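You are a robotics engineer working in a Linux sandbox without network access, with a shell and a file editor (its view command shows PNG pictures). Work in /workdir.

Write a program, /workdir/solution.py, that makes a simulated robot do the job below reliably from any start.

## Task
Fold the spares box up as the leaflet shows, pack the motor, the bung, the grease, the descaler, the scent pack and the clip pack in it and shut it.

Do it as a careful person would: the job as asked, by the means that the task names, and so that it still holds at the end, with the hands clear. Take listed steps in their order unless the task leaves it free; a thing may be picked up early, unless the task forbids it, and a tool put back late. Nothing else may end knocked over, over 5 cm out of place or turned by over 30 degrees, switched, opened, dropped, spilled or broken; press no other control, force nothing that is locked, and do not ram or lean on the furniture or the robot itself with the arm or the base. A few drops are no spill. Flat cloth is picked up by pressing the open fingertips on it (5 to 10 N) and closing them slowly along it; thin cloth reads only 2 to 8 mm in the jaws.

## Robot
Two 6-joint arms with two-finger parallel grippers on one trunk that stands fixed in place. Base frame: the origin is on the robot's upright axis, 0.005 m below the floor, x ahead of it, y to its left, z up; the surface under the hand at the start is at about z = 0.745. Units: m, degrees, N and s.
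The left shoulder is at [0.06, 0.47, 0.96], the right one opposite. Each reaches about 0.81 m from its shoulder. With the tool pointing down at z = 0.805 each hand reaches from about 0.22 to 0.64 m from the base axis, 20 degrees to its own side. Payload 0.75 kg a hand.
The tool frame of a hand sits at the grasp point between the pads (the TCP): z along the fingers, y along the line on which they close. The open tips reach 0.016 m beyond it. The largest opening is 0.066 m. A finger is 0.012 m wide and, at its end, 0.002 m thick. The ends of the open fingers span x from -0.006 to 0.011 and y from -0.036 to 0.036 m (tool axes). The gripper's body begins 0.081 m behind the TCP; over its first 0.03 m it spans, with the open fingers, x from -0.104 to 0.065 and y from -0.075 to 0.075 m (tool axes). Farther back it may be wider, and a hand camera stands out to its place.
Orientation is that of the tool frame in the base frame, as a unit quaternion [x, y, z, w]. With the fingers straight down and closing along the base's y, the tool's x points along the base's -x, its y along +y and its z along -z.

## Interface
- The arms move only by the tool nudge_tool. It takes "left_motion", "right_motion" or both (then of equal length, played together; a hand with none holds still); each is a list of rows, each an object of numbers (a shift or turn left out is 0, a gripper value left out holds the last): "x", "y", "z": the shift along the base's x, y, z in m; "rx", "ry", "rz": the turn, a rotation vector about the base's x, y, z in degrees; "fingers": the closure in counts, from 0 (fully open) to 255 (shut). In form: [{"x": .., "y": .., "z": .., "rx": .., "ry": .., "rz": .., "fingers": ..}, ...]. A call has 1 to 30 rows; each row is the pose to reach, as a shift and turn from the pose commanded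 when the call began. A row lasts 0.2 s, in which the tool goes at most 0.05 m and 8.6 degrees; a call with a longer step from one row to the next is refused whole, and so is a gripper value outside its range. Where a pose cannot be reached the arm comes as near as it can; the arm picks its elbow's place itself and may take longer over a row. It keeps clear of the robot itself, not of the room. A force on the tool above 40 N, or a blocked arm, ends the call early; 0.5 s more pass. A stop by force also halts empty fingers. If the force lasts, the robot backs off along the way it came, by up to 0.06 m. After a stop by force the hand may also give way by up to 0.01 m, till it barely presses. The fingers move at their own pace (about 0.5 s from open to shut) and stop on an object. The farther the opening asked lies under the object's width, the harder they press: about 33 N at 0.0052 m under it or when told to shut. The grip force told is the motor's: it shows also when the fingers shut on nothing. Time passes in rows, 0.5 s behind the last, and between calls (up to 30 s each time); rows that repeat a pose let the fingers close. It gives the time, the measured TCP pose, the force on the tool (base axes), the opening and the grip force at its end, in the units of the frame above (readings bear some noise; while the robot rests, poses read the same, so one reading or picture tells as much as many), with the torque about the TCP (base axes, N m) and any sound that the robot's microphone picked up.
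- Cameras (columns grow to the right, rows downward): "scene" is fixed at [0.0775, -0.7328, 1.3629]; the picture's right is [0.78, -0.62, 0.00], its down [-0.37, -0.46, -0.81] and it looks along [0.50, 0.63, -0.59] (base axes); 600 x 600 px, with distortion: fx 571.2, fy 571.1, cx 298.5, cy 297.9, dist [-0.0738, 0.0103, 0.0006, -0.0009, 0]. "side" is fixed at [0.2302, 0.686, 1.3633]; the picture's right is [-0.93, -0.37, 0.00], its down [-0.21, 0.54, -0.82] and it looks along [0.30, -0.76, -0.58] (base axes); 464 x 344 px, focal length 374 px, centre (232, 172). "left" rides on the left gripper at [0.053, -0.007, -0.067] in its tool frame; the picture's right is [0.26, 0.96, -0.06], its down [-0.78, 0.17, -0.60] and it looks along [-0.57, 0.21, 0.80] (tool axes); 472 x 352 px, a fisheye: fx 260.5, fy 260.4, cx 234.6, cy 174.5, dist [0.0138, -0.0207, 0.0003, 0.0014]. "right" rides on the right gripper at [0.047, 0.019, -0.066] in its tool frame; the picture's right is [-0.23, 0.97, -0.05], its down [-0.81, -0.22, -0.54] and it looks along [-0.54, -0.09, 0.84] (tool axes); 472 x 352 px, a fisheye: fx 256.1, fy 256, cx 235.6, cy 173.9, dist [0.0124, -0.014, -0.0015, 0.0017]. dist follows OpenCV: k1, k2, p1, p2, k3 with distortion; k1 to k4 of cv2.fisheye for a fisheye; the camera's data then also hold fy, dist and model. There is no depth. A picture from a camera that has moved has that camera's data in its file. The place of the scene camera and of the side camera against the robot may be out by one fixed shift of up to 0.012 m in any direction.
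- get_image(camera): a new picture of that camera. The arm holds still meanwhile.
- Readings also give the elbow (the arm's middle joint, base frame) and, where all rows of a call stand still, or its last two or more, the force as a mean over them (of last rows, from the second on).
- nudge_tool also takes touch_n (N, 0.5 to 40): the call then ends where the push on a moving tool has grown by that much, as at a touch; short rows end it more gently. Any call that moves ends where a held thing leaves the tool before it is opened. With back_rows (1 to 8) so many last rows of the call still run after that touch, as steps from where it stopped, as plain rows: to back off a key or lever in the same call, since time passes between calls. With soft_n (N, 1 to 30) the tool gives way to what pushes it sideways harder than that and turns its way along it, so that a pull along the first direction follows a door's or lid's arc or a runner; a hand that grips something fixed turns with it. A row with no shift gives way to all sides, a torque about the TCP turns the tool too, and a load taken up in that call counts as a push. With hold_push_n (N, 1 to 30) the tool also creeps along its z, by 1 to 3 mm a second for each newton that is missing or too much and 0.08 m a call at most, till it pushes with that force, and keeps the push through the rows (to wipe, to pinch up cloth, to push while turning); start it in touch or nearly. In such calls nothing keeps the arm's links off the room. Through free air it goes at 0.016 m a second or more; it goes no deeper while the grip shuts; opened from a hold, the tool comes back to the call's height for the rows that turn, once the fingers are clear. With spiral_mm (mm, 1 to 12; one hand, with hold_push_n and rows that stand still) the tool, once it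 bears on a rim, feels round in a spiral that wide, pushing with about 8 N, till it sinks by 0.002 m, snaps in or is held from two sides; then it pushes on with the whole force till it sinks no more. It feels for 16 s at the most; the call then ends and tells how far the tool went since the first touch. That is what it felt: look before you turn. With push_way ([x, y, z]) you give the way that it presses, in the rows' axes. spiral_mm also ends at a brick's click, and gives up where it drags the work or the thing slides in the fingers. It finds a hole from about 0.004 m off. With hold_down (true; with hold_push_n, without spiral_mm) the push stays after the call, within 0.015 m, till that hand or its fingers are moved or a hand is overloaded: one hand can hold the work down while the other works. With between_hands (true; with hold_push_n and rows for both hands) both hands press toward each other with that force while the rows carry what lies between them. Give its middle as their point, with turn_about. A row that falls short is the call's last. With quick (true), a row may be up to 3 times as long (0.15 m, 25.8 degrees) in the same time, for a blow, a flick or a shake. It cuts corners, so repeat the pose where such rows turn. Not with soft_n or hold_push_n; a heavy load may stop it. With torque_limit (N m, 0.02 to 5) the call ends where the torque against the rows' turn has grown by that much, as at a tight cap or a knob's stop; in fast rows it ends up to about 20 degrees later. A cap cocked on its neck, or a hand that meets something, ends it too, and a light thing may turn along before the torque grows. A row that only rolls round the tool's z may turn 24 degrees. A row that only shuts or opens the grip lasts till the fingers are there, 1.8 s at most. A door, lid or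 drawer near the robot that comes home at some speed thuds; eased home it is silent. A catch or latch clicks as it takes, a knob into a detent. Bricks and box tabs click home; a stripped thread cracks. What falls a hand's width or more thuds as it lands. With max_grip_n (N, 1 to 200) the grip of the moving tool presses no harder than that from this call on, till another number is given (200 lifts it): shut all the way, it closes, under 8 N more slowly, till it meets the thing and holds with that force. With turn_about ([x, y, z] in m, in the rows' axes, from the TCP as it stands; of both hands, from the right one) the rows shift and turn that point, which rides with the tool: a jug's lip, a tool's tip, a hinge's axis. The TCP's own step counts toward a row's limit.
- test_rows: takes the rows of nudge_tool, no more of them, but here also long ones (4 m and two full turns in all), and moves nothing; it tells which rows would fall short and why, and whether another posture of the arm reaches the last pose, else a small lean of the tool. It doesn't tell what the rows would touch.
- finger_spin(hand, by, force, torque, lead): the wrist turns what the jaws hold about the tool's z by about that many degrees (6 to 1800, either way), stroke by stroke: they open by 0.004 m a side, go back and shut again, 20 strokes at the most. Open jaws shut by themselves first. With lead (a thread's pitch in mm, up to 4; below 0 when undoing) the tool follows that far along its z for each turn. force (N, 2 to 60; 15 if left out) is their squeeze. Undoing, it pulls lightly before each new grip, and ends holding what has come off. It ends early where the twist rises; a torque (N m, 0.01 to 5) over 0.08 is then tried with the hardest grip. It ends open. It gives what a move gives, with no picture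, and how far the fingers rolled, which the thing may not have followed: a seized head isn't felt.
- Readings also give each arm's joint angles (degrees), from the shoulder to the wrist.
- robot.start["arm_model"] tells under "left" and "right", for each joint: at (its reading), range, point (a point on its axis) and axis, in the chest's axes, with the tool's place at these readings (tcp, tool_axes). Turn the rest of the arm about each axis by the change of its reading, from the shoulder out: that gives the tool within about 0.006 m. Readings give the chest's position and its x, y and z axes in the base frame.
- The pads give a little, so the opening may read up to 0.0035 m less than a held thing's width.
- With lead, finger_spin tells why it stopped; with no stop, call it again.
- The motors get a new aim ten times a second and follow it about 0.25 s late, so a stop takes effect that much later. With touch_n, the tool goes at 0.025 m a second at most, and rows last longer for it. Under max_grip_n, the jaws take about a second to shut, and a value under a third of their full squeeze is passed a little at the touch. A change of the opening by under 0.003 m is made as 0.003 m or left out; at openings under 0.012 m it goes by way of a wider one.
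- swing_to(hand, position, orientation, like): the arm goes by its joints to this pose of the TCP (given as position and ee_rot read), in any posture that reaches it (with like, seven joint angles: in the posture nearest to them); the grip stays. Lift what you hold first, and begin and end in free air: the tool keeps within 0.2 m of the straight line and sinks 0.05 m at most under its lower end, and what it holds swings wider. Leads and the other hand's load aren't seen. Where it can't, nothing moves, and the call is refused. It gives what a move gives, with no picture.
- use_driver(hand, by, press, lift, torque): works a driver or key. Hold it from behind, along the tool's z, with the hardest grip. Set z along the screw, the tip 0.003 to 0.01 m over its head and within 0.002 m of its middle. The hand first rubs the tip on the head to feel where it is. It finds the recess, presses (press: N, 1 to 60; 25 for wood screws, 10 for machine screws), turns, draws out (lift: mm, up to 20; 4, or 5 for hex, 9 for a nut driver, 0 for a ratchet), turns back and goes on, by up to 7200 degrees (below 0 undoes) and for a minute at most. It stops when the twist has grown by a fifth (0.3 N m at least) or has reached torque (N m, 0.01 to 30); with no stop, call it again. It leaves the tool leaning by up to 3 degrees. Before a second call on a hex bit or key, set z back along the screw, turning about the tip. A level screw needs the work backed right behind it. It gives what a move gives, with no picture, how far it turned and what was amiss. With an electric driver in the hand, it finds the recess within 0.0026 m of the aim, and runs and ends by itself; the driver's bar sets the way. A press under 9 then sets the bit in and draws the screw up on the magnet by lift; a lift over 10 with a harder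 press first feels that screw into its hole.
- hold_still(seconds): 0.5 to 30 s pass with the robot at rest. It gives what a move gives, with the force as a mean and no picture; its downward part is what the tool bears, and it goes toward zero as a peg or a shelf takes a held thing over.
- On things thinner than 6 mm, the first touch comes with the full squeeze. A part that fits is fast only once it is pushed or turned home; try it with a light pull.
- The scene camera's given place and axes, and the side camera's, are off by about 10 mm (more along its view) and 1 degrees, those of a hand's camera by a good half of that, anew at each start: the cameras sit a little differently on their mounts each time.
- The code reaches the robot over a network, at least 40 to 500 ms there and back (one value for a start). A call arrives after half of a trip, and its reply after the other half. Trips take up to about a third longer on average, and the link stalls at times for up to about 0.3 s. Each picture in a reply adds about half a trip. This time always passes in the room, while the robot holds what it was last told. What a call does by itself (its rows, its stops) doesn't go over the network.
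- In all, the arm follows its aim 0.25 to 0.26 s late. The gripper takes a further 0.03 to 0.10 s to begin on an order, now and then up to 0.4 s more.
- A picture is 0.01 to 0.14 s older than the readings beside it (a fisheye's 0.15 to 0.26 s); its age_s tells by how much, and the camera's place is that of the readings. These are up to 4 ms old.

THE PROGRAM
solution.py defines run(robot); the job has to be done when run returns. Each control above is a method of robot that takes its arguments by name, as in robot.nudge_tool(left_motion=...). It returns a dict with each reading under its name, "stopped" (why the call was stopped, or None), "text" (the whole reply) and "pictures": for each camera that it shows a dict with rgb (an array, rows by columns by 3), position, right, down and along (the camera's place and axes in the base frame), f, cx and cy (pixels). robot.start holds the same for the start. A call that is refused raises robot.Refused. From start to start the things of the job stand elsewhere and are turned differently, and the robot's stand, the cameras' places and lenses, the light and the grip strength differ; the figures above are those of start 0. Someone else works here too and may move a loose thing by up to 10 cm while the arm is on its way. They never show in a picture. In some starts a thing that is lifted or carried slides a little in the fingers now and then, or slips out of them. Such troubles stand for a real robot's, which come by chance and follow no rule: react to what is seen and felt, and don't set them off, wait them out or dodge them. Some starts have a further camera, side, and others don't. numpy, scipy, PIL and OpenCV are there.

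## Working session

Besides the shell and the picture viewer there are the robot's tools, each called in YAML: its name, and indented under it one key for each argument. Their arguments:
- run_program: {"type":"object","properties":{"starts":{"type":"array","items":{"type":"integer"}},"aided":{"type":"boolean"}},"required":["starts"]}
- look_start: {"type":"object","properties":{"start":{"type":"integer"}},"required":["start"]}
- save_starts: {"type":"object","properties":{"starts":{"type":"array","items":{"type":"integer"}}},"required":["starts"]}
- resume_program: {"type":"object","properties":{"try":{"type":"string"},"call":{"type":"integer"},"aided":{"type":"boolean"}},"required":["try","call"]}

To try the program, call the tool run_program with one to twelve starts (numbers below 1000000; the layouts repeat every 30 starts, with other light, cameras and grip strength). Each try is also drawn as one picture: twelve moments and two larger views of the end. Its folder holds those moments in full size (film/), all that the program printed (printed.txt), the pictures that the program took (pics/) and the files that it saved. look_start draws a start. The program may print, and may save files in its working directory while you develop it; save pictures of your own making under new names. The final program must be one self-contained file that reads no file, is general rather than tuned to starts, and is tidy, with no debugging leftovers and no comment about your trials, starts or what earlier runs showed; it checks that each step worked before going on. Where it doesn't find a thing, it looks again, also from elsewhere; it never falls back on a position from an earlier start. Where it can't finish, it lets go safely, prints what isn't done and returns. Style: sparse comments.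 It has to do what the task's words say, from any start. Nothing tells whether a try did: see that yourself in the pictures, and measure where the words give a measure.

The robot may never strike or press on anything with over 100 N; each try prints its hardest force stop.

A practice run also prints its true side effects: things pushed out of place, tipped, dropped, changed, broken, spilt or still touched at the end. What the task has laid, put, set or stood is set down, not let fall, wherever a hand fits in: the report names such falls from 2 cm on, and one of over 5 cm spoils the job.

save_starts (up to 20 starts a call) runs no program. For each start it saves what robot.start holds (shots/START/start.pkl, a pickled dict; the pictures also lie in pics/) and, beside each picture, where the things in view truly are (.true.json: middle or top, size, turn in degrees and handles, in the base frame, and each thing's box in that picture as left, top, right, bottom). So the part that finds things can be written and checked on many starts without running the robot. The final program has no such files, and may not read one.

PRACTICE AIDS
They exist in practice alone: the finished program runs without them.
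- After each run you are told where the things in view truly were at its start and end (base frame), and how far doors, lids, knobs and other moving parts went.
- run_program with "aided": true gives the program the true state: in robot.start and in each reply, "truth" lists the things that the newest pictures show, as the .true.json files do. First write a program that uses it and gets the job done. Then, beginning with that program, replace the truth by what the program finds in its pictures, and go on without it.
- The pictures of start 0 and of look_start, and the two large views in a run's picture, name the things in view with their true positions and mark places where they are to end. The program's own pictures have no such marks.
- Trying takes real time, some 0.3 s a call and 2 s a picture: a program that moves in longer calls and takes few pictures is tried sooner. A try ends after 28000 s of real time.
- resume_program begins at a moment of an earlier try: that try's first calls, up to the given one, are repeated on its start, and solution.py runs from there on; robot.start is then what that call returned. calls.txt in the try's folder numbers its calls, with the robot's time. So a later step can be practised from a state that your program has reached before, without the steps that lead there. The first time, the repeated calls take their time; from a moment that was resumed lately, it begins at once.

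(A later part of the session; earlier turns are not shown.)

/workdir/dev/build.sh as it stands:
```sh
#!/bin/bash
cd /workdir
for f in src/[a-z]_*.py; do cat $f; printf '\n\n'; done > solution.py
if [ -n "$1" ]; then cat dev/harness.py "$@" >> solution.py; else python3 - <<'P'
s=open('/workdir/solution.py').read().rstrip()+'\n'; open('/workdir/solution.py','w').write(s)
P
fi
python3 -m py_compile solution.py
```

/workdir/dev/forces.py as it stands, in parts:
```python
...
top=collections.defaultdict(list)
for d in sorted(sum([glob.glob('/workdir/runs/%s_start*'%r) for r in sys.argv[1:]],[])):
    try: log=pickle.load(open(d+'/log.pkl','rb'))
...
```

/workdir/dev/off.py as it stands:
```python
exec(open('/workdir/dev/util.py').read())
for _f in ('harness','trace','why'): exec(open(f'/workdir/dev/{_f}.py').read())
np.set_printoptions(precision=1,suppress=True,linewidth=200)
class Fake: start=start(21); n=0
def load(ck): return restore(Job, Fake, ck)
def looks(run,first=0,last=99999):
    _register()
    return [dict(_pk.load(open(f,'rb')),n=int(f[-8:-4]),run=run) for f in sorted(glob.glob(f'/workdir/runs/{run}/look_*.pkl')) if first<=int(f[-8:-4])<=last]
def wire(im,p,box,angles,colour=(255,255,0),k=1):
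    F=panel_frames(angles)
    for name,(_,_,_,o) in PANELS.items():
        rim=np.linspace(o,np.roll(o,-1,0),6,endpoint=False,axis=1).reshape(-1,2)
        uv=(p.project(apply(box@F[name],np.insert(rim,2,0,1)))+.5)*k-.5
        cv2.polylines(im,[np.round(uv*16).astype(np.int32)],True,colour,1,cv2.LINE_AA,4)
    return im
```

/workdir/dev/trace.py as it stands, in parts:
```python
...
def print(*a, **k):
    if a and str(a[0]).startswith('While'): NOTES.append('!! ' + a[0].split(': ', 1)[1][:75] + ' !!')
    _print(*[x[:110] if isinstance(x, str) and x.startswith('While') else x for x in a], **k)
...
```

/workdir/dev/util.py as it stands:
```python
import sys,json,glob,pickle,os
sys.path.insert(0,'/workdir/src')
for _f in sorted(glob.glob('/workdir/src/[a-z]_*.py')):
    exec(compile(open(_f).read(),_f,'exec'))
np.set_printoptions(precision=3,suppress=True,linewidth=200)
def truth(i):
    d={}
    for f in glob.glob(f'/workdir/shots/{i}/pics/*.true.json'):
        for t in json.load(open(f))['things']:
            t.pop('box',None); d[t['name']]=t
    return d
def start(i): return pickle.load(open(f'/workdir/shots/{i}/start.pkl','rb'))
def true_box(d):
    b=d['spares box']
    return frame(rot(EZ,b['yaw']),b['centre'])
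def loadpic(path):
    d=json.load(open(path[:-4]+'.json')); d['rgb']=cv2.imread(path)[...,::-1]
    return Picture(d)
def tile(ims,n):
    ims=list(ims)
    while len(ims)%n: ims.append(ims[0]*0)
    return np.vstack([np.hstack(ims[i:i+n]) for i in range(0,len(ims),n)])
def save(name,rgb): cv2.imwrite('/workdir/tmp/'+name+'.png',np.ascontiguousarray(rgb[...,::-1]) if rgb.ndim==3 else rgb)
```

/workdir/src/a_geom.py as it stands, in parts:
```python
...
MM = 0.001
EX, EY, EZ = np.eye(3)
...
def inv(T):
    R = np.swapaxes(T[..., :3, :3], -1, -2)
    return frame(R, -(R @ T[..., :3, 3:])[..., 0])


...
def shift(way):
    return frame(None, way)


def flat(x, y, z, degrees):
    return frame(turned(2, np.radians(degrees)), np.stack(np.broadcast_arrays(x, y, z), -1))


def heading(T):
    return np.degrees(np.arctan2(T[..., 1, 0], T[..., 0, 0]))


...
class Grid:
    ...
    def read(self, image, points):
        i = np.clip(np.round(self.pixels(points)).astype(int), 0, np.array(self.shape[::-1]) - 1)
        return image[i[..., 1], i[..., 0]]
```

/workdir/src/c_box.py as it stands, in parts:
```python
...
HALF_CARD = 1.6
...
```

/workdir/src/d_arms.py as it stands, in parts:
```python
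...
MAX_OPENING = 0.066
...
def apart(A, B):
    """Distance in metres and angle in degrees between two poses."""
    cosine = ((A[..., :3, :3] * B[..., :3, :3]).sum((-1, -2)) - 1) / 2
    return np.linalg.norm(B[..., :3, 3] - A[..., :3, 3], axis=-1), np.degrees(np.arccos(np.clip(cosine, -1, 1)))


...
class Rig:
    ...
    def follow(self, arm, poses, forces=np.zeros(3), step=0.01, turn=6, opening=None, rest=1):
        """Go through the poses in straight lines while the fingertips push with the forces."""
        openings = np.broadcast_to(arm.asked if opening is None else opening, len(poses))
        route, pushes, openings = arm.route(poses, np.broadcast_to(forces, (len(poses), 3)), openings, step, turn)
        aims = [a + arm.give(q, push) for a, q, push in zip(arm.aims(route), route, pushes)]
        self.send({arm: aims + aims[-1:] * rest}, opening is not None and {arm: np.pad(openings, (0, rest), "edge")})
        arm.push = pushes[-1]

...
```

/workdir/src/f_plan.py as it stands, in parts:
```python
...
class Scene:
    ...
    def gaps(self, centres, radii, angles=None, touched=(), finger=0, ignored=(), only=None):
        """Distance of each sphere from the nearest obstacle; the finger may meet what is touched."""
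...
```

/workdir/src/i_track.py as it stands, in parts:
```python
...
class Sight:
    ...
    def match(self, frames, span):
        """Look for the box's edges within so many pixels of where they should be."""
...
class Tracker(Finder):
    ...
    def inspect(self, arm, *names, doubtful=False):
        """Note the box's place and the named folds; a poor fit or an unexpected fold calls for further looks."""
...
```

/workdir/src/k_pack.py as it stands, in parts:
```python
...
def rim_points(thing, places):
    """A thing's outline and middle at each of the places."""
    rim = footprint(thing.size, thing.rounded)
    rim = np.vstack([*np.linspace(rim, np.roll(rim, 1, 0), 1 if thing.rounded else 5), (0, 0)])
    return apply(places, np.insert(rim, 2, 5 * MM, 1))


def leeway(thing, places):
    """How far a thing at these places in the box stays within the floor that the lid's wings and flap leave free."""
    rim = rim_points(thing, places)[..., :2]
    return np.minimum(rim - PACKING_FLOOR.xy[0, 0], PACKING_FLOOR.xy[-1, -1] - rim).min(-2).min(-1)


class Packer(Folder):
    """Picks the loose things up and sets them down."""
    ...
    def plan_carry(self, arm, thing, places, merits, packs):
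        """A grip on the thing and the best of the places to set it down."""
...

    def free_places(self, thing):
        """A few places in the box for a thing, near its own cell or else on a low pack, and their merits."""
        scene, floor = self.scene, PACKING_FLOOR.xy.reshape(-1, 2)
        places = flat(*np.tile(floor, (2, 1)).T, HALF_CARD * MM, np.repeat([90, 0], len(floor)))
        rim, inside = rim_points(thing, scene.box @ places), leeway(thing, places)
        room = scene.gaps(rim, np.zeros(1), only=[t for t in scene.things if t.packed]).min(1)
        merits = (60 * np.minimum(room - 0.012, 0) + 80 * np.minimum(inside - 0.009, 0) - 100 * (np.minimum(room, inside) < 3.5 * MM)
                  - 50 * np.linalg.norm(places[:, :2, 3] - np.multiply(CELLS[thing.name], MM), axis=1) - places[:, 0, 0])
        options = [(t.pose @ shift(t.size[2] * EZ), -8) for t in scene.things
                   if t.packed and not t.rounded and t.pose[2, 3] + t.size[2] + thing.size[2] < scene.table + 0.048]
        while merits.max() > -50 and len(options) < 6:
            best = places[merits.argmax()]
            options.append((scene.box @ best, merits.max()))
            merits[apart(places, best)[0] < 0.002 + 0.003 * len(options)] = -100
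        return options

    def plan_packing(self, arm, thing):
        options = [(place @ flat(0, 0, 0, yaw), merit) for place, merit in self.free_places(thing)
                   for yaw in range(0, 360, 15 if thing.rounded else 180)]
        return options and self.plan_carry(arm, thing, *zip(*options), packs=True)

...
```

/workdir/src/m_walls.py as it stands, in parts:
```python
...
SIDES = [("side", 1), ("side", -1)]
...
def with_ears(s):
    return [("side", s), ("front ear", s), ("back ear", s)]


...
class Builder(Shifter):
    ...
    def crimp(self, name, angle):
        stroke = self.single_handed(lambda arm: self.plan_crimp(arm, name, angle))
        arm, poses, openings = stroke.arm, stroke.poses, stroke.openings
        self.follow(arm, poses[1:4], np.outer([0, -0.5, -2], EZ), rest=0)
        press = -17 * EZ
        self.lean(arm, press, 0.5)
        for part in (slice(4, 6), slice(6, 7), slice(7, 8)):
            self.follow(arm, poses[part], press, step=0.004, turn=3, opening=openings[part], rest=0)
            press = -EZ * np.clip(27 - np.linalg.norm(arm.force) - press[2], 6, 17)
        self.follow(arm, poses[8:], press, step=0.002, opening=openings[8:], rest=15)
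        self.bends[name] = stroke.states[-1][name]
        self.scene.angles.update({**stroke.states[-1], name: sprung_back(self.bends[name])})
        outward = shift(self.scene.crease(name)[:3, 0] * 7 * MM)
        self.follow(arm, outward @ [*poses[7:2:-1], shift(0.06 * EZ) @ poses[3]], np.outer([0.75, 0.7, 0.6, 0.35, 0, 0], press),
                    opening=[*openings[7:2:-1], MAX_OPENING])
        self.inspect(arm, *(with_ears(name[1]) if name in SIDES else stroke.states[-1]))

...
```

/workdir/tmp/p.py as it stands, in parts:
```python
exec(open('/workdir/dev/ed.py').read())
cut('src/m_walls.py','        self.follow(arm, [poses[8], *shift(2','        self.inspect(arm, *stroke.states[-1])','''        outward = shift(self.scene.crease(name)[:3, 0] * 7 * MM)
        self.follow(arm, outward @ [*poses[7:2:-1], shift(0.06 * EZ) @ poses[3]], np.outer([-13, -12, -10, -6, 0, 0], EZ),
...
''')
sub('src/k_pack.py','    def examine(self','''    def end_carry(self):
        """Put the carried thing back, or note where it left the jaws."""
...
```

```bash
cd /workdir && python3 - <<'P'
import pickle,numpy as np,glob
np.set_printoptions(precision=1,suppress=True,linewidth=200)
for d in sorted(glob.glob('/workdir/runs/093_start*'))+sorted(glob.glob('/workdir/runs/085_start*')):
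    log=pickle.load(open(d+'/log.pkl','rb'))
    st=[(int(l.split()[0][1:]),' '.join(l.split()[1:3])) for l in open(d+'/trace.txt')]
    for (a,name),(b,_) in zip(st,st[1:]):
        if name.startswith('crimp S'):
            print(d[-3:],name,' '.join('%d:%d'%(len(kw.get('left_motion',kw.get('right_motion',[]))),max(np.linalg.norm(r[h+'_force']) for h in ('left','right')))+('!' if r.get('stopped') else '') for n,kw,r in log[a+1:b+1] if n=='nudge_tool' and 'left_force' in r)[-75:])
P
```

```text
125 crimp S- 6:4 2:10 19:9 13:5 8:7 4:13 8:23 5:26 3:30 20:24 18:4 19:9
125 crimp S- 18:5 9:6 4:13 6:24 5:29 3:26 21:24 18:5 7:5
125 crimp S+ 6:3 2:8 30:8 9:9 30:12 9:5 8:6 4:19 7:13 5:14 4:28 20:17 18:6 19:5
125 crimp S+ 19:13 9:11 4:19 6:13 5:13 4:26 19:18 18:5 19:5
126 crimp S- 6:10 2:12 20:8 14:6 9:6 4:15 8:22 4:29 3:28 20:25 17:6 27:8
126 crimp S- 30:7 29:6 9:5 4:15 6:22 5:28 3:28 20:25 19:6 7:5
126 crimp S+ 6:4 2:7 30:5 3:6 30:13 6:13 9:8 4:15 8:15 5:15 4:26 21:20 19:6 18:8
126 crimp S+ 18:5 8:9 4:15 6:15 5:18 4:2!
126 crimp S+ 24:14 9:4 4:15 6:15 5:13 4:14 20:16 17:4 18:14
128 crimp S- 6:4 2:9 19:9 12:6 9:5 4:14 7:23 5:28 3:24 20:25 18:5 25:5
128 crimp S- 30:5 25:4 8:5 4:16 6:23 5:25 3:26 20:24 19:5 8:5
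128 crimp S+ 6:4 2:8 30:6 4:6 30:9 6:11 9:8 4:19 8:16 5:19 4:25 21:21 18:6 16:13
128 crimp S+ 20:7 21:14 9:9 4:16 6:14 5:14 4:15 20:18 18:4 21:15
129 crimp S- 6:3 2:10 19:10 14:6 9:8 4:16 8:24 5:30 3:24 19:25 18:6 21:10
129 crimp S- 15:8 8:5 4:13 6:23 5:27 3:26 20:25 17:6 7:6
129 crimp S+ 6:3 2:8 30:8 9:9 30:13 11:6 8:8 4:16 8:14 5:12 4:12 20:20 18:5 21:15
129 crimp S+ 21:10 9:6 4:15 6:13 5:13 4:25 20:18 18:6 21:14
130 crimp S- 6:8 2:9 30:9 8:9 6:7 10:9 9:5 4:14 8:27 4:27 3:27 20:25 18:5 19:10
130 crimp S- 18:8 8:7 4:15 6:19 5:25 3:25 21:24 19:5 8:5
130 crimp S+ 6:3 2:8 30:8 15:8 20:5 8:7 4:16 7:16 5:14 4:28 20:18 18:4 18:17
130 crimp S+ 19:9 8:10 4:16 6:14 5:16 4:28 20:18 18:5 18:10
131 crimp S- 6:6 2:10 20:10 12:6 9:9 4:16 7:28 5:27 3:29 20:24 18:5 26:8
131 crimp S- 30:9 26:6 8:8 4:16 6:24 5:26 3:30 21:24 17:5 8:6
131 crimp S+ 6:4 2:9 30:8 9:9 30:16 9:5 9:15 4:14 7:15 5:16 4:26 19:20 18:6 19:5
131 crimp S+ 19:6 8:8 4:17 6:16 5:15 3:25 20:17 18:6 20:10
132 crimp S- 6:5 2:11 20:9 14:4 9:6 4:15 8:24 4:29 3:26 19:26 19:6 19:9
132 crimp S- 19:8 9:7 4:16 6:21 5:27 3:29 21:23 19:5 19:13
132 crimp S+ 6:4 2:8 30:7 10:7 30:13 10:5 8:5 4:15 7:14 5:13 4:25 19:18 18:5 19:5
132 crimp S+ 19:5 8:6 4:20 6:13 5:12 4:12 19:20 18:4 18:5
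134 crimp S- 6:4 2:10 22:6 30:8 8:5 4:15 7:24 5:28 3:25 21:29 18:6 8:6
134 crimp S- 8:5 9:8 4:14 6:23 5:29 3:27 20:23 18:5 8:7
134 crimp S+ 6:9 2:9 30:8 3:9 30:11 9:13 9:13 4:17 7:15 5:14 4:28 20:19 17:6 20:5
105 crimp S- 6:8 2:9 30:8 7:9 14:6 8:6 4:11 7:22 5:24 3:26 19:25 19:5 20:9
105 crimp S- 17:8 8:6 4:15 6:19 5:23 3:26 20:23 18:5 8:5
105 crimp S+ 6:4 2:8 30:8 12:8 30:13 10:11 8:7 4:19 8:13 5:13 4:15 19:23 19:6 20:16
105 crimp S+ 21:6 8:6 4:16 6:14 5:13 4:27 20:18 19:5 21:6
106 crimp S- 6:4 2:10 19:10 12:6 9:6 4:16 8:22 5:28 3:28 20:24 17:6 25:6
106 crimp S- 30:5 24:5 9:5 4:13 6:19 5:27 3:26 20:24 18:5 7:6
106 crimp S+ 6:5 2:9 30:8 9:8 30:14 10:5 9:13 4:15 8:15 5:14 4:13 19:18 17:6 18:14
106 crimp S+ 18:14 9:6 4:15 6:14 5:14 4:10 19:17 17:6 18:13
107 crimp S- 6:14 2:14 19:11 12:7 9:7 4:16 7:25 5:28 3:26 20:25 17:6 25:7
107 crimp S- 20:8 9:6 4:16 6:22 5:24 3:25 20:24 18:7 8:6
107 crimp S+ 6:4 2:9 30:8 15:8 30:15 9:5 8:6 4:16 7:16 5:14 4:25 19:18 17:6 18:15
107 crimp S+ 18:6 9:6 4:17 6:15 5:13 4:16 20:17 17:5 18:9
108 crimp S- 6:3 2:9 20:8 14:6 8:4 4:16 7:24 5:28 3:27 20:24 17:5 19:14
108 crimp S- 20:7 9:11 4:14 6:23 4:26 3:28 19:26 18:5 20:14
108 crimp S+ 6:4 2:8 30:7 9:9 30:13 11:5 8:6 4:19 7:13 5:14 4:26 20:19 18:5 18:6
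108 crimp S+ 18:12 8:8 4:18 6:13 5:14 4:27 20:17 18:5 19:5
109 crimp S- 6:8 2:10 30:11 10:10 21:5 8:9 4:15 8:25 5:29 3:26 21:25 17:5 21:10
109 crimp S- 17:9 8:6 4:12 6:23 5:28 3:27 21:24 18:6 7:5
109 crimp S+ 6:4 2:8 30:8 12:8 6:8 30:12 7:6 9:11 4:14 7:14 5:12 4:12 20:18 17:5 20:5
109 crimp S+ 20:4 9:9 4:17 6:14 5:13 4:15 20:17 17:4 20:6
110 crimp S- 6:4 2:10 19:10 14:6 8:6 4:15 8:22 5:28 3:29 20:24 17:5 25:9
110 crimp S- 30:8 27:5 8:5 4:13 6:23 5:28 3:27 20:28 19:5 8:7
110 crimp S+ 6:7 2:8 30:9 9:8 30:15 10:5 9:14 4:15 8:16 5:13 4:26 20:19 18:5 19:14
110 crimp S+ 18:13 8:7 4:17 6:16 5:13 3:26 20:17 18:5 18:14
111 crimp S- 6:8 2:9 30:9 11:10 13:6 8:10 4:18 8:26 5:29 3:24 20:26 18:6 26:8
111 crimp S- 30:7 23:6 8:10 4:13 6:25 5:29 3:23 20:30 18:6 7:6
111 crimp S+ 6:4 2:9 30:9 9:9 6:8 30:13 6:9 8:13 4:18 8:15 5:13 3:30 20:17 18:5 18:12
111 crimp S+ 18:12 9:9 4:16 6:15 5:14 3:16 20:21 18:5 18:11
112 crimp S- 6:6 2:11 29:11 22:6 8:6 4:14 7:21 5:25 3:28 19:24 18:4 26:8
112 crimp S- 30:8 26:5 8:5 4:14 6:24 4:26 3:27 20:24 19:5 10:5
112 crimp S+ 6:4 2:8 30:7 4:6 30:12 4:13 9:6 4:18 8:15 5:15 4:27 20:21 19:6 16:10
112 crimp S+ 19:6 21:13 8:8 4:14 7:13 5:13 4:14 21:18 18:5 18:14
```

```bash
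cd /workdir && cat > dev/stack.py <<'P'
exec(open('/workdir/dev/off.py').read())
job=load('runs/093_start129/ck_660.pkl'); sc=job.scene
for t in sc.things:
    L=inv(sc.box)@t.pose; print(t.name,L[:3,3]/MM,round(heading(L)),t.size/MM,t.packed,t.staged)
thing=[t for t in sc.things if not t.packed][0]
print(job.near,{k:round(v) for k,v in sc.angles.items()})
for hand in ('right','left'):
  arm=job.arms[hand]
  if hand=='left': thing.pose=np.diag([1,-1,1,1])@thing.pose@np.diag([1,-1,1,1])
  for place,merit in job.free_places(thing):
    L=inv(sc.box)@place
    opts=[(place@flat(0,0,0,y),merit) for y in (0,180)]
    s=job.plan_carry(arm,thing,*zip(*opts),packs=True)
    print(hand,L[:3,3]/MM,round(heading(L)),round(merit,2),s and round(s.score,2))
thing.pose=np.diag([1,-1,1,1])@thing.pose@np.diag([1,-1,1,1]); arm=job.arms['right']
for yaw in (90,80,100,70,110):
  for y in (-22,-28,-34):
    row=[]
    for x in (-54,-50,-46,-42,-38):
        place=sc.box@flat(x*MM,y*MM,HALF_CARD*MM,yaw)
        opts=[(place@flat(0,0,0,yy),0) for yy in (0,180)]
        s=job.plan_carry(arm,thing,*zip(*opts),packs=True)
        room=sc.gaps(rim_points(thing,place),np.zeros(1),only=[t for t in sc.things if t.packed]).min()
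        row.append('%5s/%2d'%(s and round(s.score,1) or '-',room/MM))
    print(yaw,y,*row)
P
python3 dev/stack.py
```

```text
Traceback (most recent call last):
  File "/workdir/dev/stack.py", line 2, in <module>
    job=load('runs/093_start129/ck_660.pkl'); sc=job.scene
  File "<string>", line 5, in load
  File "<string>", line 64, in restore
FileNotFoundError: [Errno 2] No such file or directory: '/workdir/runs/runs/093_start129/ck_660.pkl'
```

```bash
cd /workdir && sed -i "s#load('runs/#load('#" dev/stack.py && python3 dev/stack.py
```

```text
motor [ 3.4 42.5  1.6] -1 [48. 48. 21.] True True
bung [53.  32.1  1.6] -1 [33.8 33.8 22. ] True False
grease [-47.6  27.4   1.6] -1 [43. 43. 23.] True True
descaler [  0.5 -23.4   1.6] 91 [65.7 42.4 22. ] True False
scent pack [ 54.4 -32.5   1.6] 91 [62.5 38.2 26. ] True False
clip pack [  51.  -336.3   -1.6] 18 [55.1 38.2 18. ] False True
-1 {'bottom': 0, 'front': 89, 'rim': 90, 'inner': 90, 'back': 31, 'lid': 0, 'flap': 0, ('side', -1): 91, ('front ear', -1): 88, ('back ear', -1): 92, ('wing', -1): 0, ('side', 1): 89, ('front ear', 1): 88, ('back ear', 1): 91, ('wing', 1): 0}
right [  0.5 -23.4  23.6] 91 -8 -8.01
right [ 54.4 -32.5  27.6] 91 -8 -8.14
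right [-48.  -27.    1.6] 90 -0.4 False
left [  0.5 -23.4  23.6] 91 -8 False
left [ 54.4 -32.5  27.6] 91 -8 False
left [-48.  -27.    1.6] 90 -0.4 False
90 -22  -2.1/ 0  -1.7/ 0     -/ 0     -/ 0     -/-2
90 -28  -2.0/ 6  -1.7/ 6     -/ 5     -/ 1     -/-2
90 -34  -2.0/12  -1.7/10     -/ 6     -/ 2     -/-1
80 -22  -2.2/ 0  -2.2/ 0     -/ 0     -/-2     -/-5
80 -28  -2.2/ 6  -2.1/ 5     -/ 1     -/-2     -/-5
80 -34  -2.2/ 9  -2.0/ 5     -/ 1     -/-2     -/-5
100 -22  -2.5/-1  -1.7/ 0     -/ 0     -/-2     -/-5
100 -28  -2.4/ 4  -1.7/ 5     -/ 2     -/-1     -/-4
100 -34  -2.3/10  -1.7/ 6     -/ 2     -/ 0     -/-3
70 -22  -2.2/ 0  -2.5/-1     -/-3     -/-5     -/-5
70 -28  -2.1/ 5  -2.3/ 1     -/-2     -/-5     -/-5
70 -34  -2.1/ 5  -2.1/ 1     -/-2     -/-5     -/-5
110 -22  -2.5/-4  -1.9/-3     -/-1     -/-5     -/-5
110 -28  -2.3/ 1  -1.8/ 2     -/-1     -/-5     -/-5
110 -34  -2.2/ 6  -2.0/ 2     -/-1     -/-3     -/-5
```

```bash
cd /workdir && sed -n 1,200p dev/dry.py | head -70; cat dev/util.py | head -20; nproc
```

```text
"""Kinematic dry run: python3 dev/dry.py LAYOUT[:x,y,yaw] ... ; env V=1 verbose, UNTIL=label, FROM=..."""
exec(open('/workdir/dev/util.py').read())
import time, traceback
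np.set_printoptions(precision=1,suppress=True,linewidth=200)
V=int(os.environ.get('V',0)); UNTIL=os.environ.get('UNTIL'); notes=[]; clock=[0]
def send(self, aims, openings=None, **o):
    clock[0]+=0.8+0.2*max(len(a.bridged(q,None)) for a,q in aims.items())
    for arm, qs in aims.items():
        m=posture_margin(*solve_arm(arm.hand,chain(arm.hand,np.array(qs))[0],np.array(qs)))
        if m[-1]<-0.1: notes.append('posture%s%.1f'%(arm.hand[0],m.min()))
        arm.told = qs[-1]; arm.q = qs[-1] + arm.lag(qs[-1], arm.way)
        if openings and arm in openings:
            arm.asked = np.ravel(openings[arm])[-1]; arm.opening=arm.asked or (0.035 if o.get('max_grip_n')==10 else 0.0084 if arm.holds=='front' else 0.0023 if arm.holds else 0)
        c,r=arm_balls(arm,np.array(qs),arm.opening); oth=self.other(arm)
        g=ball_gaps(c,r,*arm_balls(oth,oth.q,oth.opening)).min()
        if g<0.008 and len(aims)==1: notes.append('arms%d'%(g*1000))
Rig.send=send; STIFFNESS=STIFFNESS*1e3
Rig.look=lambda s,a:None; Arm.learn_lag=lambda s,m:None
def check_thing(self,arm,thing): self.view(arm,thing.pose[:3,3]+EZ*THING_LEVEL,0.2,lambda s:-8*s[:,2]); return True
Finder.check_thing=Finder.check_packed=check_thing; Finder.still_there=lambda *a:True
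Sight=lambda *a:None; read_box=lambda s,box,angles,*a:(box,angles,1); Tracker.confirm=lambda *a:None; Surveyor.develop=lambda s,p:p
_begin=Folder.begin
def begin(self,s,exact=False):
    R = self.scene.box[:3, :3].T @ s.poses[-1][:3, :3]; z = R[:, 2]; az, tilt = np.degrees(np.arctan2(z[1], z[0])), np.degrees(np.arccos(-z[2])); r = pointing(az, tilt, 0).T @ R
    notes.append('%s%.1f'%(s.arm.hand[0].upper(),s.score)+(' (%.0f,%.0f,%.0f)'%(az,tilt,np.degrees(np.arctan2(r[1,0],r[0,0]))) if V else '')); _begin(self,s,exact)
Folder.begin=begin
class Done(Exception): pass
def act(self,action,*args):
    if self.doing==UNTIL: raise Done
    if action==self.lock_front: self.clicks=2
    t=time.time(); notes.clear(); tag=action.__name__+','.join(str(getattr(a,'name',a))[:16] for a in args[:1]).replace("'",'').replace(' ','')
    try: action(*args)
    except Trouble as e:
        print('\n  FAIL',tag,e,[f.name for f in traceback.extract_tb(e.__traceback__)][1:],notes)
        globals()['failed']=self,action,args; raise Done
    if action==self.push_blank:
        self.scene.box=between(self.before,self.scene.box,rng.normal(1,0.1))@flat(*rng.normal(0,0.003,2),0,rng.normal(0,1)); tag='push>%.0f'%misplacement(self.scene.box,self.place)
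    self.before=self.scene.box
    if V or any(not n[0].isupper() or float(n[1:])<-1.5 for n in notes) or 'drag' in tag: print(tag,*notes,*(['%.1fs'%(time.time()-t)] if V else []),end='\n' if V else '; ',flush=True)
    return True
Job.attempt=act; Arm.clear=np.ones((352,472),bool)
def setup(spec):
    i=int(spec.split(':')[0]); d=truth(i)
    class Fake: start=start(i)
    job=Job(Fake); sc=job.scene; sc.box=true_box(d); sc.table=sc.box[2,3]-0.0016
    g=TABLE_GRID; P=g.points(sc.table); green=np.zeros(g.shape,bool)
    for p in Fake.start['pictures'].values():
        p=Picture(p); t=sample(p.rgb,p.project(P)).astype(int); green|=(t[...,1]*2>1.1*(t[...,0]+t[...,2])+3)&(t[...,1]>1.03*t[...,0])&(apply(inv(p.pose),P)[...,2]>0.1)
    green=patches(grown(grown(green,-2),2),2000); sc.inland=rectangle_depth(g,blur(green,1),green)
    F=flat(max(0.62,apply(sc.box,OUTLINE[0])[:,0].max()+0.03,*[d[k]['centre'][0]+0.06 for k in KINDS if abs(d[k]['centre'][1])<0.25]),0,sc.table,0)
    sc.blocks={'leaflet':(F@frame(rot(EY,18)),[-0.004,-0.22,0],[0.35,0.22,0.3])}
    sc.things=[Thing(k,flat(*d[k]['centre'][:2],sc.table,d[k]['yaw']),np.array(KINDS[k][0])*MM,KINDS[k][1]) for k in KINDS]
    if ':' in spec:
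        x,y,yaw=map(float,spec.split(':')[1].split(',')); sc.box=flat(x*MM,y*MM,sc.box[2,3],yaw); sc.inland+=1
    job.choose_place(); job.before=sc.box
    if ':' in spec:
        job.place=job.first_place=sc.box
        for t,(x,y) in zip(sc.things,[(.4,-.4),(.5,-.4),(.45,-.5),(.4,.52),(.5,.52),(.6,.45)]): t.pose[:2,3]=x,y; t.pose[:3,:3]=np.eye(3)
    return job
rng=np.random.default_rng(0)
if __name__=='__main__':
  for spec in sys.argv[1:]:
    job=setup(spec); t=time.time(); clock[0]=0
    print('==',spec,'x%.0f/%.0f'%(job.first_place[0,3]/MM,job.place[0,3]/MM),'miss %.0f'%misplacement(job.scene.box,job.place),end=': ')
    try: job.work()
    except Done: pass
    print('| %.0f s cpu, %.0f s sim'%(time.time()-t,clock[0]))
import sys,json,glob,pickle,os
sys.path.insert(0,'/workdir/src')
for _f in sorted(glob.glob('/workdir/src/[a-z]_*.py')):
    exec(compile(open(_f).read(),_f,'exec'))
np.set_printoptions(precision=3,suppress=True,linewidth=200)
def truth(i):
    d={}
    for f in glob.glob(f'/workdir/shots/{i}/pics/*.true.json'):
        for t in json.load(open(f))['things']:
            t.pop('box',None); d[t['name']]=t
    return d
def start(i): return pickle.load(open(f'/workdir/shots/{i}/start.pkl','rb'))
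def true_box(d):
    b=d['spares box']
    return frame(rot(EZ,b['yaw']),b['centre'])
def loadpic(path):
    d=json.load(open(path[:-4]+'.json')); d['rgb']=cv2.imread(path)[...,::-1]
    return Picture(d)
def tile(ims,n):
    ims=list(ims)
2
```

```bash
cd /workdir && python3 - <<'P'
p='src/k_pack.py'; s=open(p).read()
old=s[s.index("        options = [(t.pose @ shift(t.size[2] * EZ), -8)"):s.index("    def plan_packing")]
new='''        options, most = [], 6 if thing.rounded else 30
        while merits.max() > -50 and len(options) < most:
            best = places[merits.argmax()]
            options.append((scene.box @ best, merits.max()))
            merits[(apart(places, best)[0] < 0.002 + 0.003 * len(options) * thing.rounded) & (places[:, 0, 0] >= best[0, 0])] = -100
        return options + [(t.pose @ shift(t.size[2] * EZ), -8) for t in scene.things
                          if t.packed and not t.rounded and t.pose[2, 3] + t.size[2] + thing.size[2] < scene.table + 0.048]

'''
new=new.replace("merits[(apart(places, best)[0] < 0.002 + 0.003 * len(options) * thing.rounded) & (places[:, 0, 0] >= best[0, 0])] = -100","merits[apart(places, best)[0] < 0.002 + 0.003 * len(options) * thing.rounded] = -100")
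open(p,'w').write(s.replace(old,new))
P
cat > dev/stack.py <<'P'
exec(open('/workdir/dev/off.py').read())
import textwrap,time
s=open('/workdir/src_old10/k_pack.py').read(); exec(textwrap.dedent(s[s.index("    def free_places"):s.index("    def plan_packing")])); OLD=free_places; NEW=Packer.free_places
for d in sorted(sum([glob.glob('/workdir/runs/%s_start*'%r) for r in sys.argv[1:]],[])):
  for l in open(d+'/trace.txt'):
    m=re.match(r'#(\d+) pack (descaler|scent pack|clip pack) ([LR])\S+ \(',l)
    if not m: continue
    job=load('%s/ck_%s.pkl'%(d.split('/')[-1],m[1])); sc=job.scene
    thing=[t for t in sc.things if t.name==m[2]][0]; arm=job.arms['left' if m[3]=='L' else 'right']; row=[]
    for f in (OLD,NEW):
        Packer.free_places=f; t=time.time(); s=job.plan_packing(arm,thing)
        if not s: row.append('none'); continue
        place=s.poses[2]@inv(s.grip); L=inv(sc.box)@place
        room=sc.gaps(rim_points(thing,place),np.zeros(1),only=[t for t in sc.things if t.packed]).min()
        row.append('(%3d %3d %2d) %.1f lee%2d room%2d %.1fs'%(*np.round(L[:3,3]/MM),s.score,leeway(thing,L)/MM,room/MM,time.time()-t))
    print(d[-3:],m[2][:5],m[3],*row,sep=' | ',flush=True)
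P
python3 dev/stack.py 093 085
```

```text
105 | desca | L | (  3 -24  2) -0.4 lee11 room11 0.1s | (  3 -24  2) -0.4 lee11 room11 0.1s
105 | scent | L | ( 57 -27  2) -2.8 lee 4 room13 0.1s | ( 54 -24  2) -2.4 lee 7 room10 0.1s
105 | clip  | R | none | none
106 | desca | R | none | none
106 | scent | L | ( 57 -30  2) -3.5 lee 4 room 4 0.1s | ( 57 -30  2) -3.5 lee 4 room 4 0.1s
106 | clip  | R | none | (-48 -33  2) -2.5 lee 5 room12 0.5s
107 | desca | R | (  9 -18  2) -1.6 lee17 room 9 0.1s | ( 12 -18  2) -1.5 lee17 room 9 0.2s
107 | scent | L | none | none
107 | clip  | L | (-48 -27  2) -1.2 lee11 room12 0.1s | (-48 -27  2) -1.2 lee11 room12 0.3s
108 | desca | R | (  3 -18  2) -0.5 lee15 room 4 0.1s | (  3 -18  2) -0.5 lee15 room 4 0.1s
108 | scent | L | none | none
108 | clip  | L | (-47 -22 28) -8.0 lee16 room 5 0.1s | (-47 -22 28) -8.0 lee16 room 5 0.1s
109 | desca | L | none | none
109 | scent | R | none | none
109 | clip  | L | (-48 -36  2) -1.8 lee 4 room 5 0.1s | (-48 -36  2) -1.8 lee 4 room 5 0.1s
110 | desca | L | none | none
110 | scent | L | ( 57 -30  2) -3.0 lee 5 room 3 0.1s | ( 54 -30  2) -2.7 lee 6 room 3 0.1s
110 | clip  | R | (-48 -27  2) -0.2 lee14 room11 0.1s | (-48 -27  2) -0.2 lee14 room11 0.1s
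111 | desca | L | none | none
111 | scent | R | ( 54 -30  2) -1.3 lee 8 room13 0.1s | ( 54 -24  2) -1.0 lee10 room13 0.1s
111 | clip  | R | (-48 -33  2) -2.5 lee 5 room 5 0.1s | (-48 -33  2) -2.5 lee 5 room 5 0.1s
112 | desca | R | none | none
112 | scent | L | ( 51 -24  2) -2.8 lee10 room 7 0.1s | ( 51 -24  2) -2.8 lee10 room 7 0.2s
112 | clip  | R | none | none
125 | desca | R | none | none
125 | scent | L | none | none
125 | clip  | R | none | (-48 -30  2) -2.4 lee 8 room 7 0.4s
126 | desca | L | none | none
126 | scent | R | ( 54 -30  2) -2.6 lee 4 room 9 0.1s | ( 54 -27  2) -2.4 lee 7 room 6 0.1s
126 | clip  | R | (-48 -27  2) -1.0 lee13 room 8 0.1s | (-48 -30  2) -1.0 lee10 room10 0.2s
128 | desca | L | none | none
128 | scent | R | none | none
128 | clip  | L | none | none
129 | desca | L | (  3 -24  2) -0.5 lee 9 room 9 0.1s | (  3 -24  2) -0.5 lee 9 room 9 0.1s
129 | scent | R | none | none
129 | clip  | R | (  1 -23 24) -8.0 lee14 room 5 0.1s | (-54 -30  2) -2.6 lee 7 room 8 0.2s
130 | desca | R | (  3 -21  2) -0.3 lee12 room 9 0.1s | (  3 -21  2) -0.3 lee12 room 9 0.1s
130 | scent | L | none | none
130 | clip  | R | (-48 -33  2) -2.1 lee 5 room 6 0.1s | (-48 -33  2) -2.1 lee 5 room 6 0.1s
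131 | desca | L | ( 30 -27  2) -3.8 lee 6 room 7 0.1s | none
131 | scent | R | none | none
131 | clip  | L | none | none
132 | desca | R | ( 21 -24  2) -4.0 lee11 room11 0.1s | ( 18 -24  2) -4.1 lee11 room11 0.4s
132 | scent | L | none | none
132 | clip  | R | (-48 -30  2) -1.7 lee10 room10 0.1s | (-48 -30  2) -1.7 lee10 room10 0.3s
134 | desca | L | none | none
134 | scent | R | none | none
134 | clip  | L | none | none
```

```bash
cd /workdir && sed -i 's/0.002 + 0.003 \* len(options) \* thing.rounded\]/0.002 + 0.018 * len(options) \/ most]/; s/6 if thing.rounded else 30/6 if thing.rounded else 60/' src/k_pack.py && python3 dev/stack.py 093 085 | grep -v "none | none"
```

```text
105 | desca | L | (  3 -24  2) -0.4 lee11 room11 0.1s | (  3 -24  2) -0.4 lee11 room11 0.1s
105 | scent | L | ( 57 -27  2) -2.8 lee 4 room13 0.1s | ( 54 -24  2) -2.4 lee 7 room10 0.1s
106 | scent | L | ( 57 -30  2) -3.5 lee 4 room 4 0.1s | ( 57 -30  2) -3.5 lee 4 room 4 0.1s
106 | clip  | R | none | (-48 -33  2) -2.5 lee 5 room12 0.2s
107 | desca | R | (  9 -18  2) -1.6 lee17 room 9 0.1s | (  9 -18  2) -1.6 lee17 room 9 0.2s
107 | clip  | L | (-48 -27  2) -1.2 lee11 room12 0.1s | (-48 -27  2) -1.2 lee11 room12 0.2s
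108 | desca | R | (  3 -18  2) -0.5 lee15 room 4 0.1s | (  3 -18  2) -0.5 lee15 room 4 0.1s
108 | clip  | L | (-47 -22 28) -8.0 lee16 room 5 0.1s | (-47 -22 28) -8.0 lee16 room 5 0.1s
109 | clip  | L | (-48 -36  2) -1.8 lee 4 room 5 0.1s | (-48 -36  2) -1.8 lee 4 room 5 0.1s
110 | scent | L | ( 57 -30  2) -3.0 lee 5 room 3 0.1s | ( 54 -30  2) -2.7 lee 6 room 3 0.1s
110 | clip  | R | (-48 -27  2) -0.2 lee14 room11 0.1s | (-48 -27  2) -0.2 lee14 room11 0.1s
111 | scent | R | ( 54 -30  2) -1.3 lee 8 room13 0.1s | ( 54 -24  2) -1.0 lee10 room13 0.1s
111 | clip  | R | (-48 -33  2) -2.5 lee 5 room 5 0.1s | (-48 -33  2) -2.5 lee 5 room 5 0.1s
112 | scent | L | ( 51 -24  2) -2.8 lee10 room 7 0.1s | ( 51 -24  2) -2.8 lee10 room 7 0.1s
125 | desca | R | none | ( 30 -27  2) -5.1 lee17 room12 0.7s
125 | clip  | R | none | (-48 -30  2) -2.4 lee 8 room 7 0.3s
126 | desca | L | none | ( 30 -27  2) -5.4 lee 6 room 4 0.5s
126 | scent | R | ( 54 -30  2) -2.6 lee 4 room 9 0.1s | ( 54 -27  2) -2.4 lee 7 room 6 0.1s
126 | clip  | R | (-48 -27  2) -1.0 lee13 room 8 0.1s | (-48 -30  2) -1.0 lee10 room10 0.2s
129 | desca | L | (  3 -24  2) -0.5 lee 9 room 9 0.1s | (  3 -24  2) -0.5 lee 9 room 9 0.1s
129 | clip  | R | (  1 -23 24) -8.0 lee14 room 5 0.1s | (-54 -30  2) -2.6 lee 7 room 8 0.2s
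130 | desca | R | (  3 -21  2) -0.3 lee12 room 9 0.1s | (  3 -21  2) -0.3 lee12 room 9 0.1s
130 | clip  | R | (-48 -33  2) -2.1 lee 5 room 6 0.1s | (-48 -33  2) -2.1 lee 5 room 6 0.2s
131 | desca | L | ( 30 -27  2) -3.8 lee 6 room 7 0.2s | ( 42 -24  2) -3.6 lee 9 room 4 0.6s
132 | desca | R | ( 21 -24  2) -4.0 lee11 room11 0.1s | ( 45 -24  2) -3.2 lee11 room 8 0.5s
132 | clip  | R | (-48 -30  2) -1.7 lee10 room10 0.1s | (-48 -30  2) -1.7 lee10 room10 0.2s
```

```bash
cd /workdir && python3 - <<'P'
p='src/m_walls.py'; s=open(p).read()
old=s[s.index("        self.follow(arm, outward @ [*poses[7:2:-1]"):s.index("        self.inspect(arm, *(with_ears(name[1]) if name in SIDES")]
new='''        self.follow(arm, [poses[8], outward @ poses[7]], 0.75 * press, step=0.003, opening=openings[:6:-1], rest=0)
        self.follow(arm, outward @ [*poses[6:2:-1], shift(0.06 * EZ) @ poses[3]], np.outer([0.7, 0.6, 0.35, 0, 0], press),
                    opening=[*openings[6:2:-1], MAX_OPENING])
'''
open(p,'w').write(s.replace(old,new))
P
grep -n "def route" -A22 src/d_arms.py; diff -r src src_old10 | grep -v pycache; dev/build.sh dev/trace.py dev/x.py && cat dev/x.py | head -20 && timeout 500 python3 dev/dry.py 21 2>&1 | tail -3
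```

```text
101:    def route(self, poses, forces, openings, step, turn):
102-        """Joint angles, pushes and openings along straight lines through the poses."""
103-        route, loads, A = [self.q], [np.append(self.push, self.asked)], self.tool()
104-        for B, load in zip(poses, np.column_stack([forces, openings])):
105-            distance, angle = apart(A, B)
106-            count = max(1, int(np.ceil(max(distance / step, angle / turn, np.linalg.norm(load - loads[-1]) / 4))))
107-            loads += list(np.linspace(loads[-1], load, count + 1)[1:])
108-            for i in range(count):
109-                route.append(self.solve(between(A, B, (i + 1) / count), route[-1])[0])
110-            A = B
111-        return route[1:], np.array(loads)[1:, :3], np.array(loads)[1:, 3]
112-
113-    def give(self, q, force):
114-        """How far the aims have to lead the joints for the fingertips to push with that force."""
115-        tool, points, axes = chain(self.hand, q)
116-        return np.cross(axes, apply(tool, TIP) - points) @ force / STIFFNESS
117-
118-    def yielding(self, force, q=None):
119-        """How far that force moves the free fingertips."""
120-        q = self.q if q is None else q
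121-        return apply(self.tool(q + self.give(q, force)), TIP) - apply(self.tool(q), TIP)
122-
123-    def bridged(self, aims, openings):
diff -r src/k_pack.py src_old10/k_pack.py
71,72c71,73
<         options, most = [], 6 if thing.rounded else 60
<         while merits.max() > -50 and len(options) < most:
---
>         options = [(t.pose @ shift(t.size[2] * EZ), -8) for t in scene.things
>                    if t.packed and not t.rounded and t.pose[2, 3] + t.size[2] + thing.size[2] < scene.table + 0.048]
>         while merits.max() > -50 and len(options) < 6:
75,77c76,77
<             merits[apart(places, best)[0] < 0.002 + 0.018 * len(options) / most] = -100
<         return options + [(t.pose @ shift(t.size[2] * EZ), -8) for t in scene.things
<                           if t.packed and not t.rounded and t.pose[2, 3] + t.size[2] + thing.size[2] < scene.table + 0.048]
---
>             merits[apart(places, best)[0] < 0.002 + 0.003 * len(options)] = -100
>         return options
diff -r src/m_walls.py src_old10/m_walls.py
100,102c100,101
<         self.follow(arm, [poses[8], outward @ poses[7]], 0.75 * press, step=0.003, opening=openings[:6:-1], rest=0)
<         self.follow(arm, outward @ [*poses[6:2:-1], shift(0.06 * EZ) @ poses[3]], np.outer([0.7, 0.6, 0.35, 0, 0], press),
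<                     opening=[*openings[6:2:-1], MAX_OPENING])
---
>         self.follow(arm, outward @ [*poses[7:2:-1], shift(0.06 * EZ) @ poses[3]], np.outer([0.75, 0.7, 0.6, 0.35, 0, 0], press),
>                     opening=[*openings[7:2:-1], MAX_OPENING])
def experiment(robot):
    go(robot, minutes=80)
== 21 x420/400 miss 1: packscentpack R-2.6; | 18 s cpu, 1364 s sim
```

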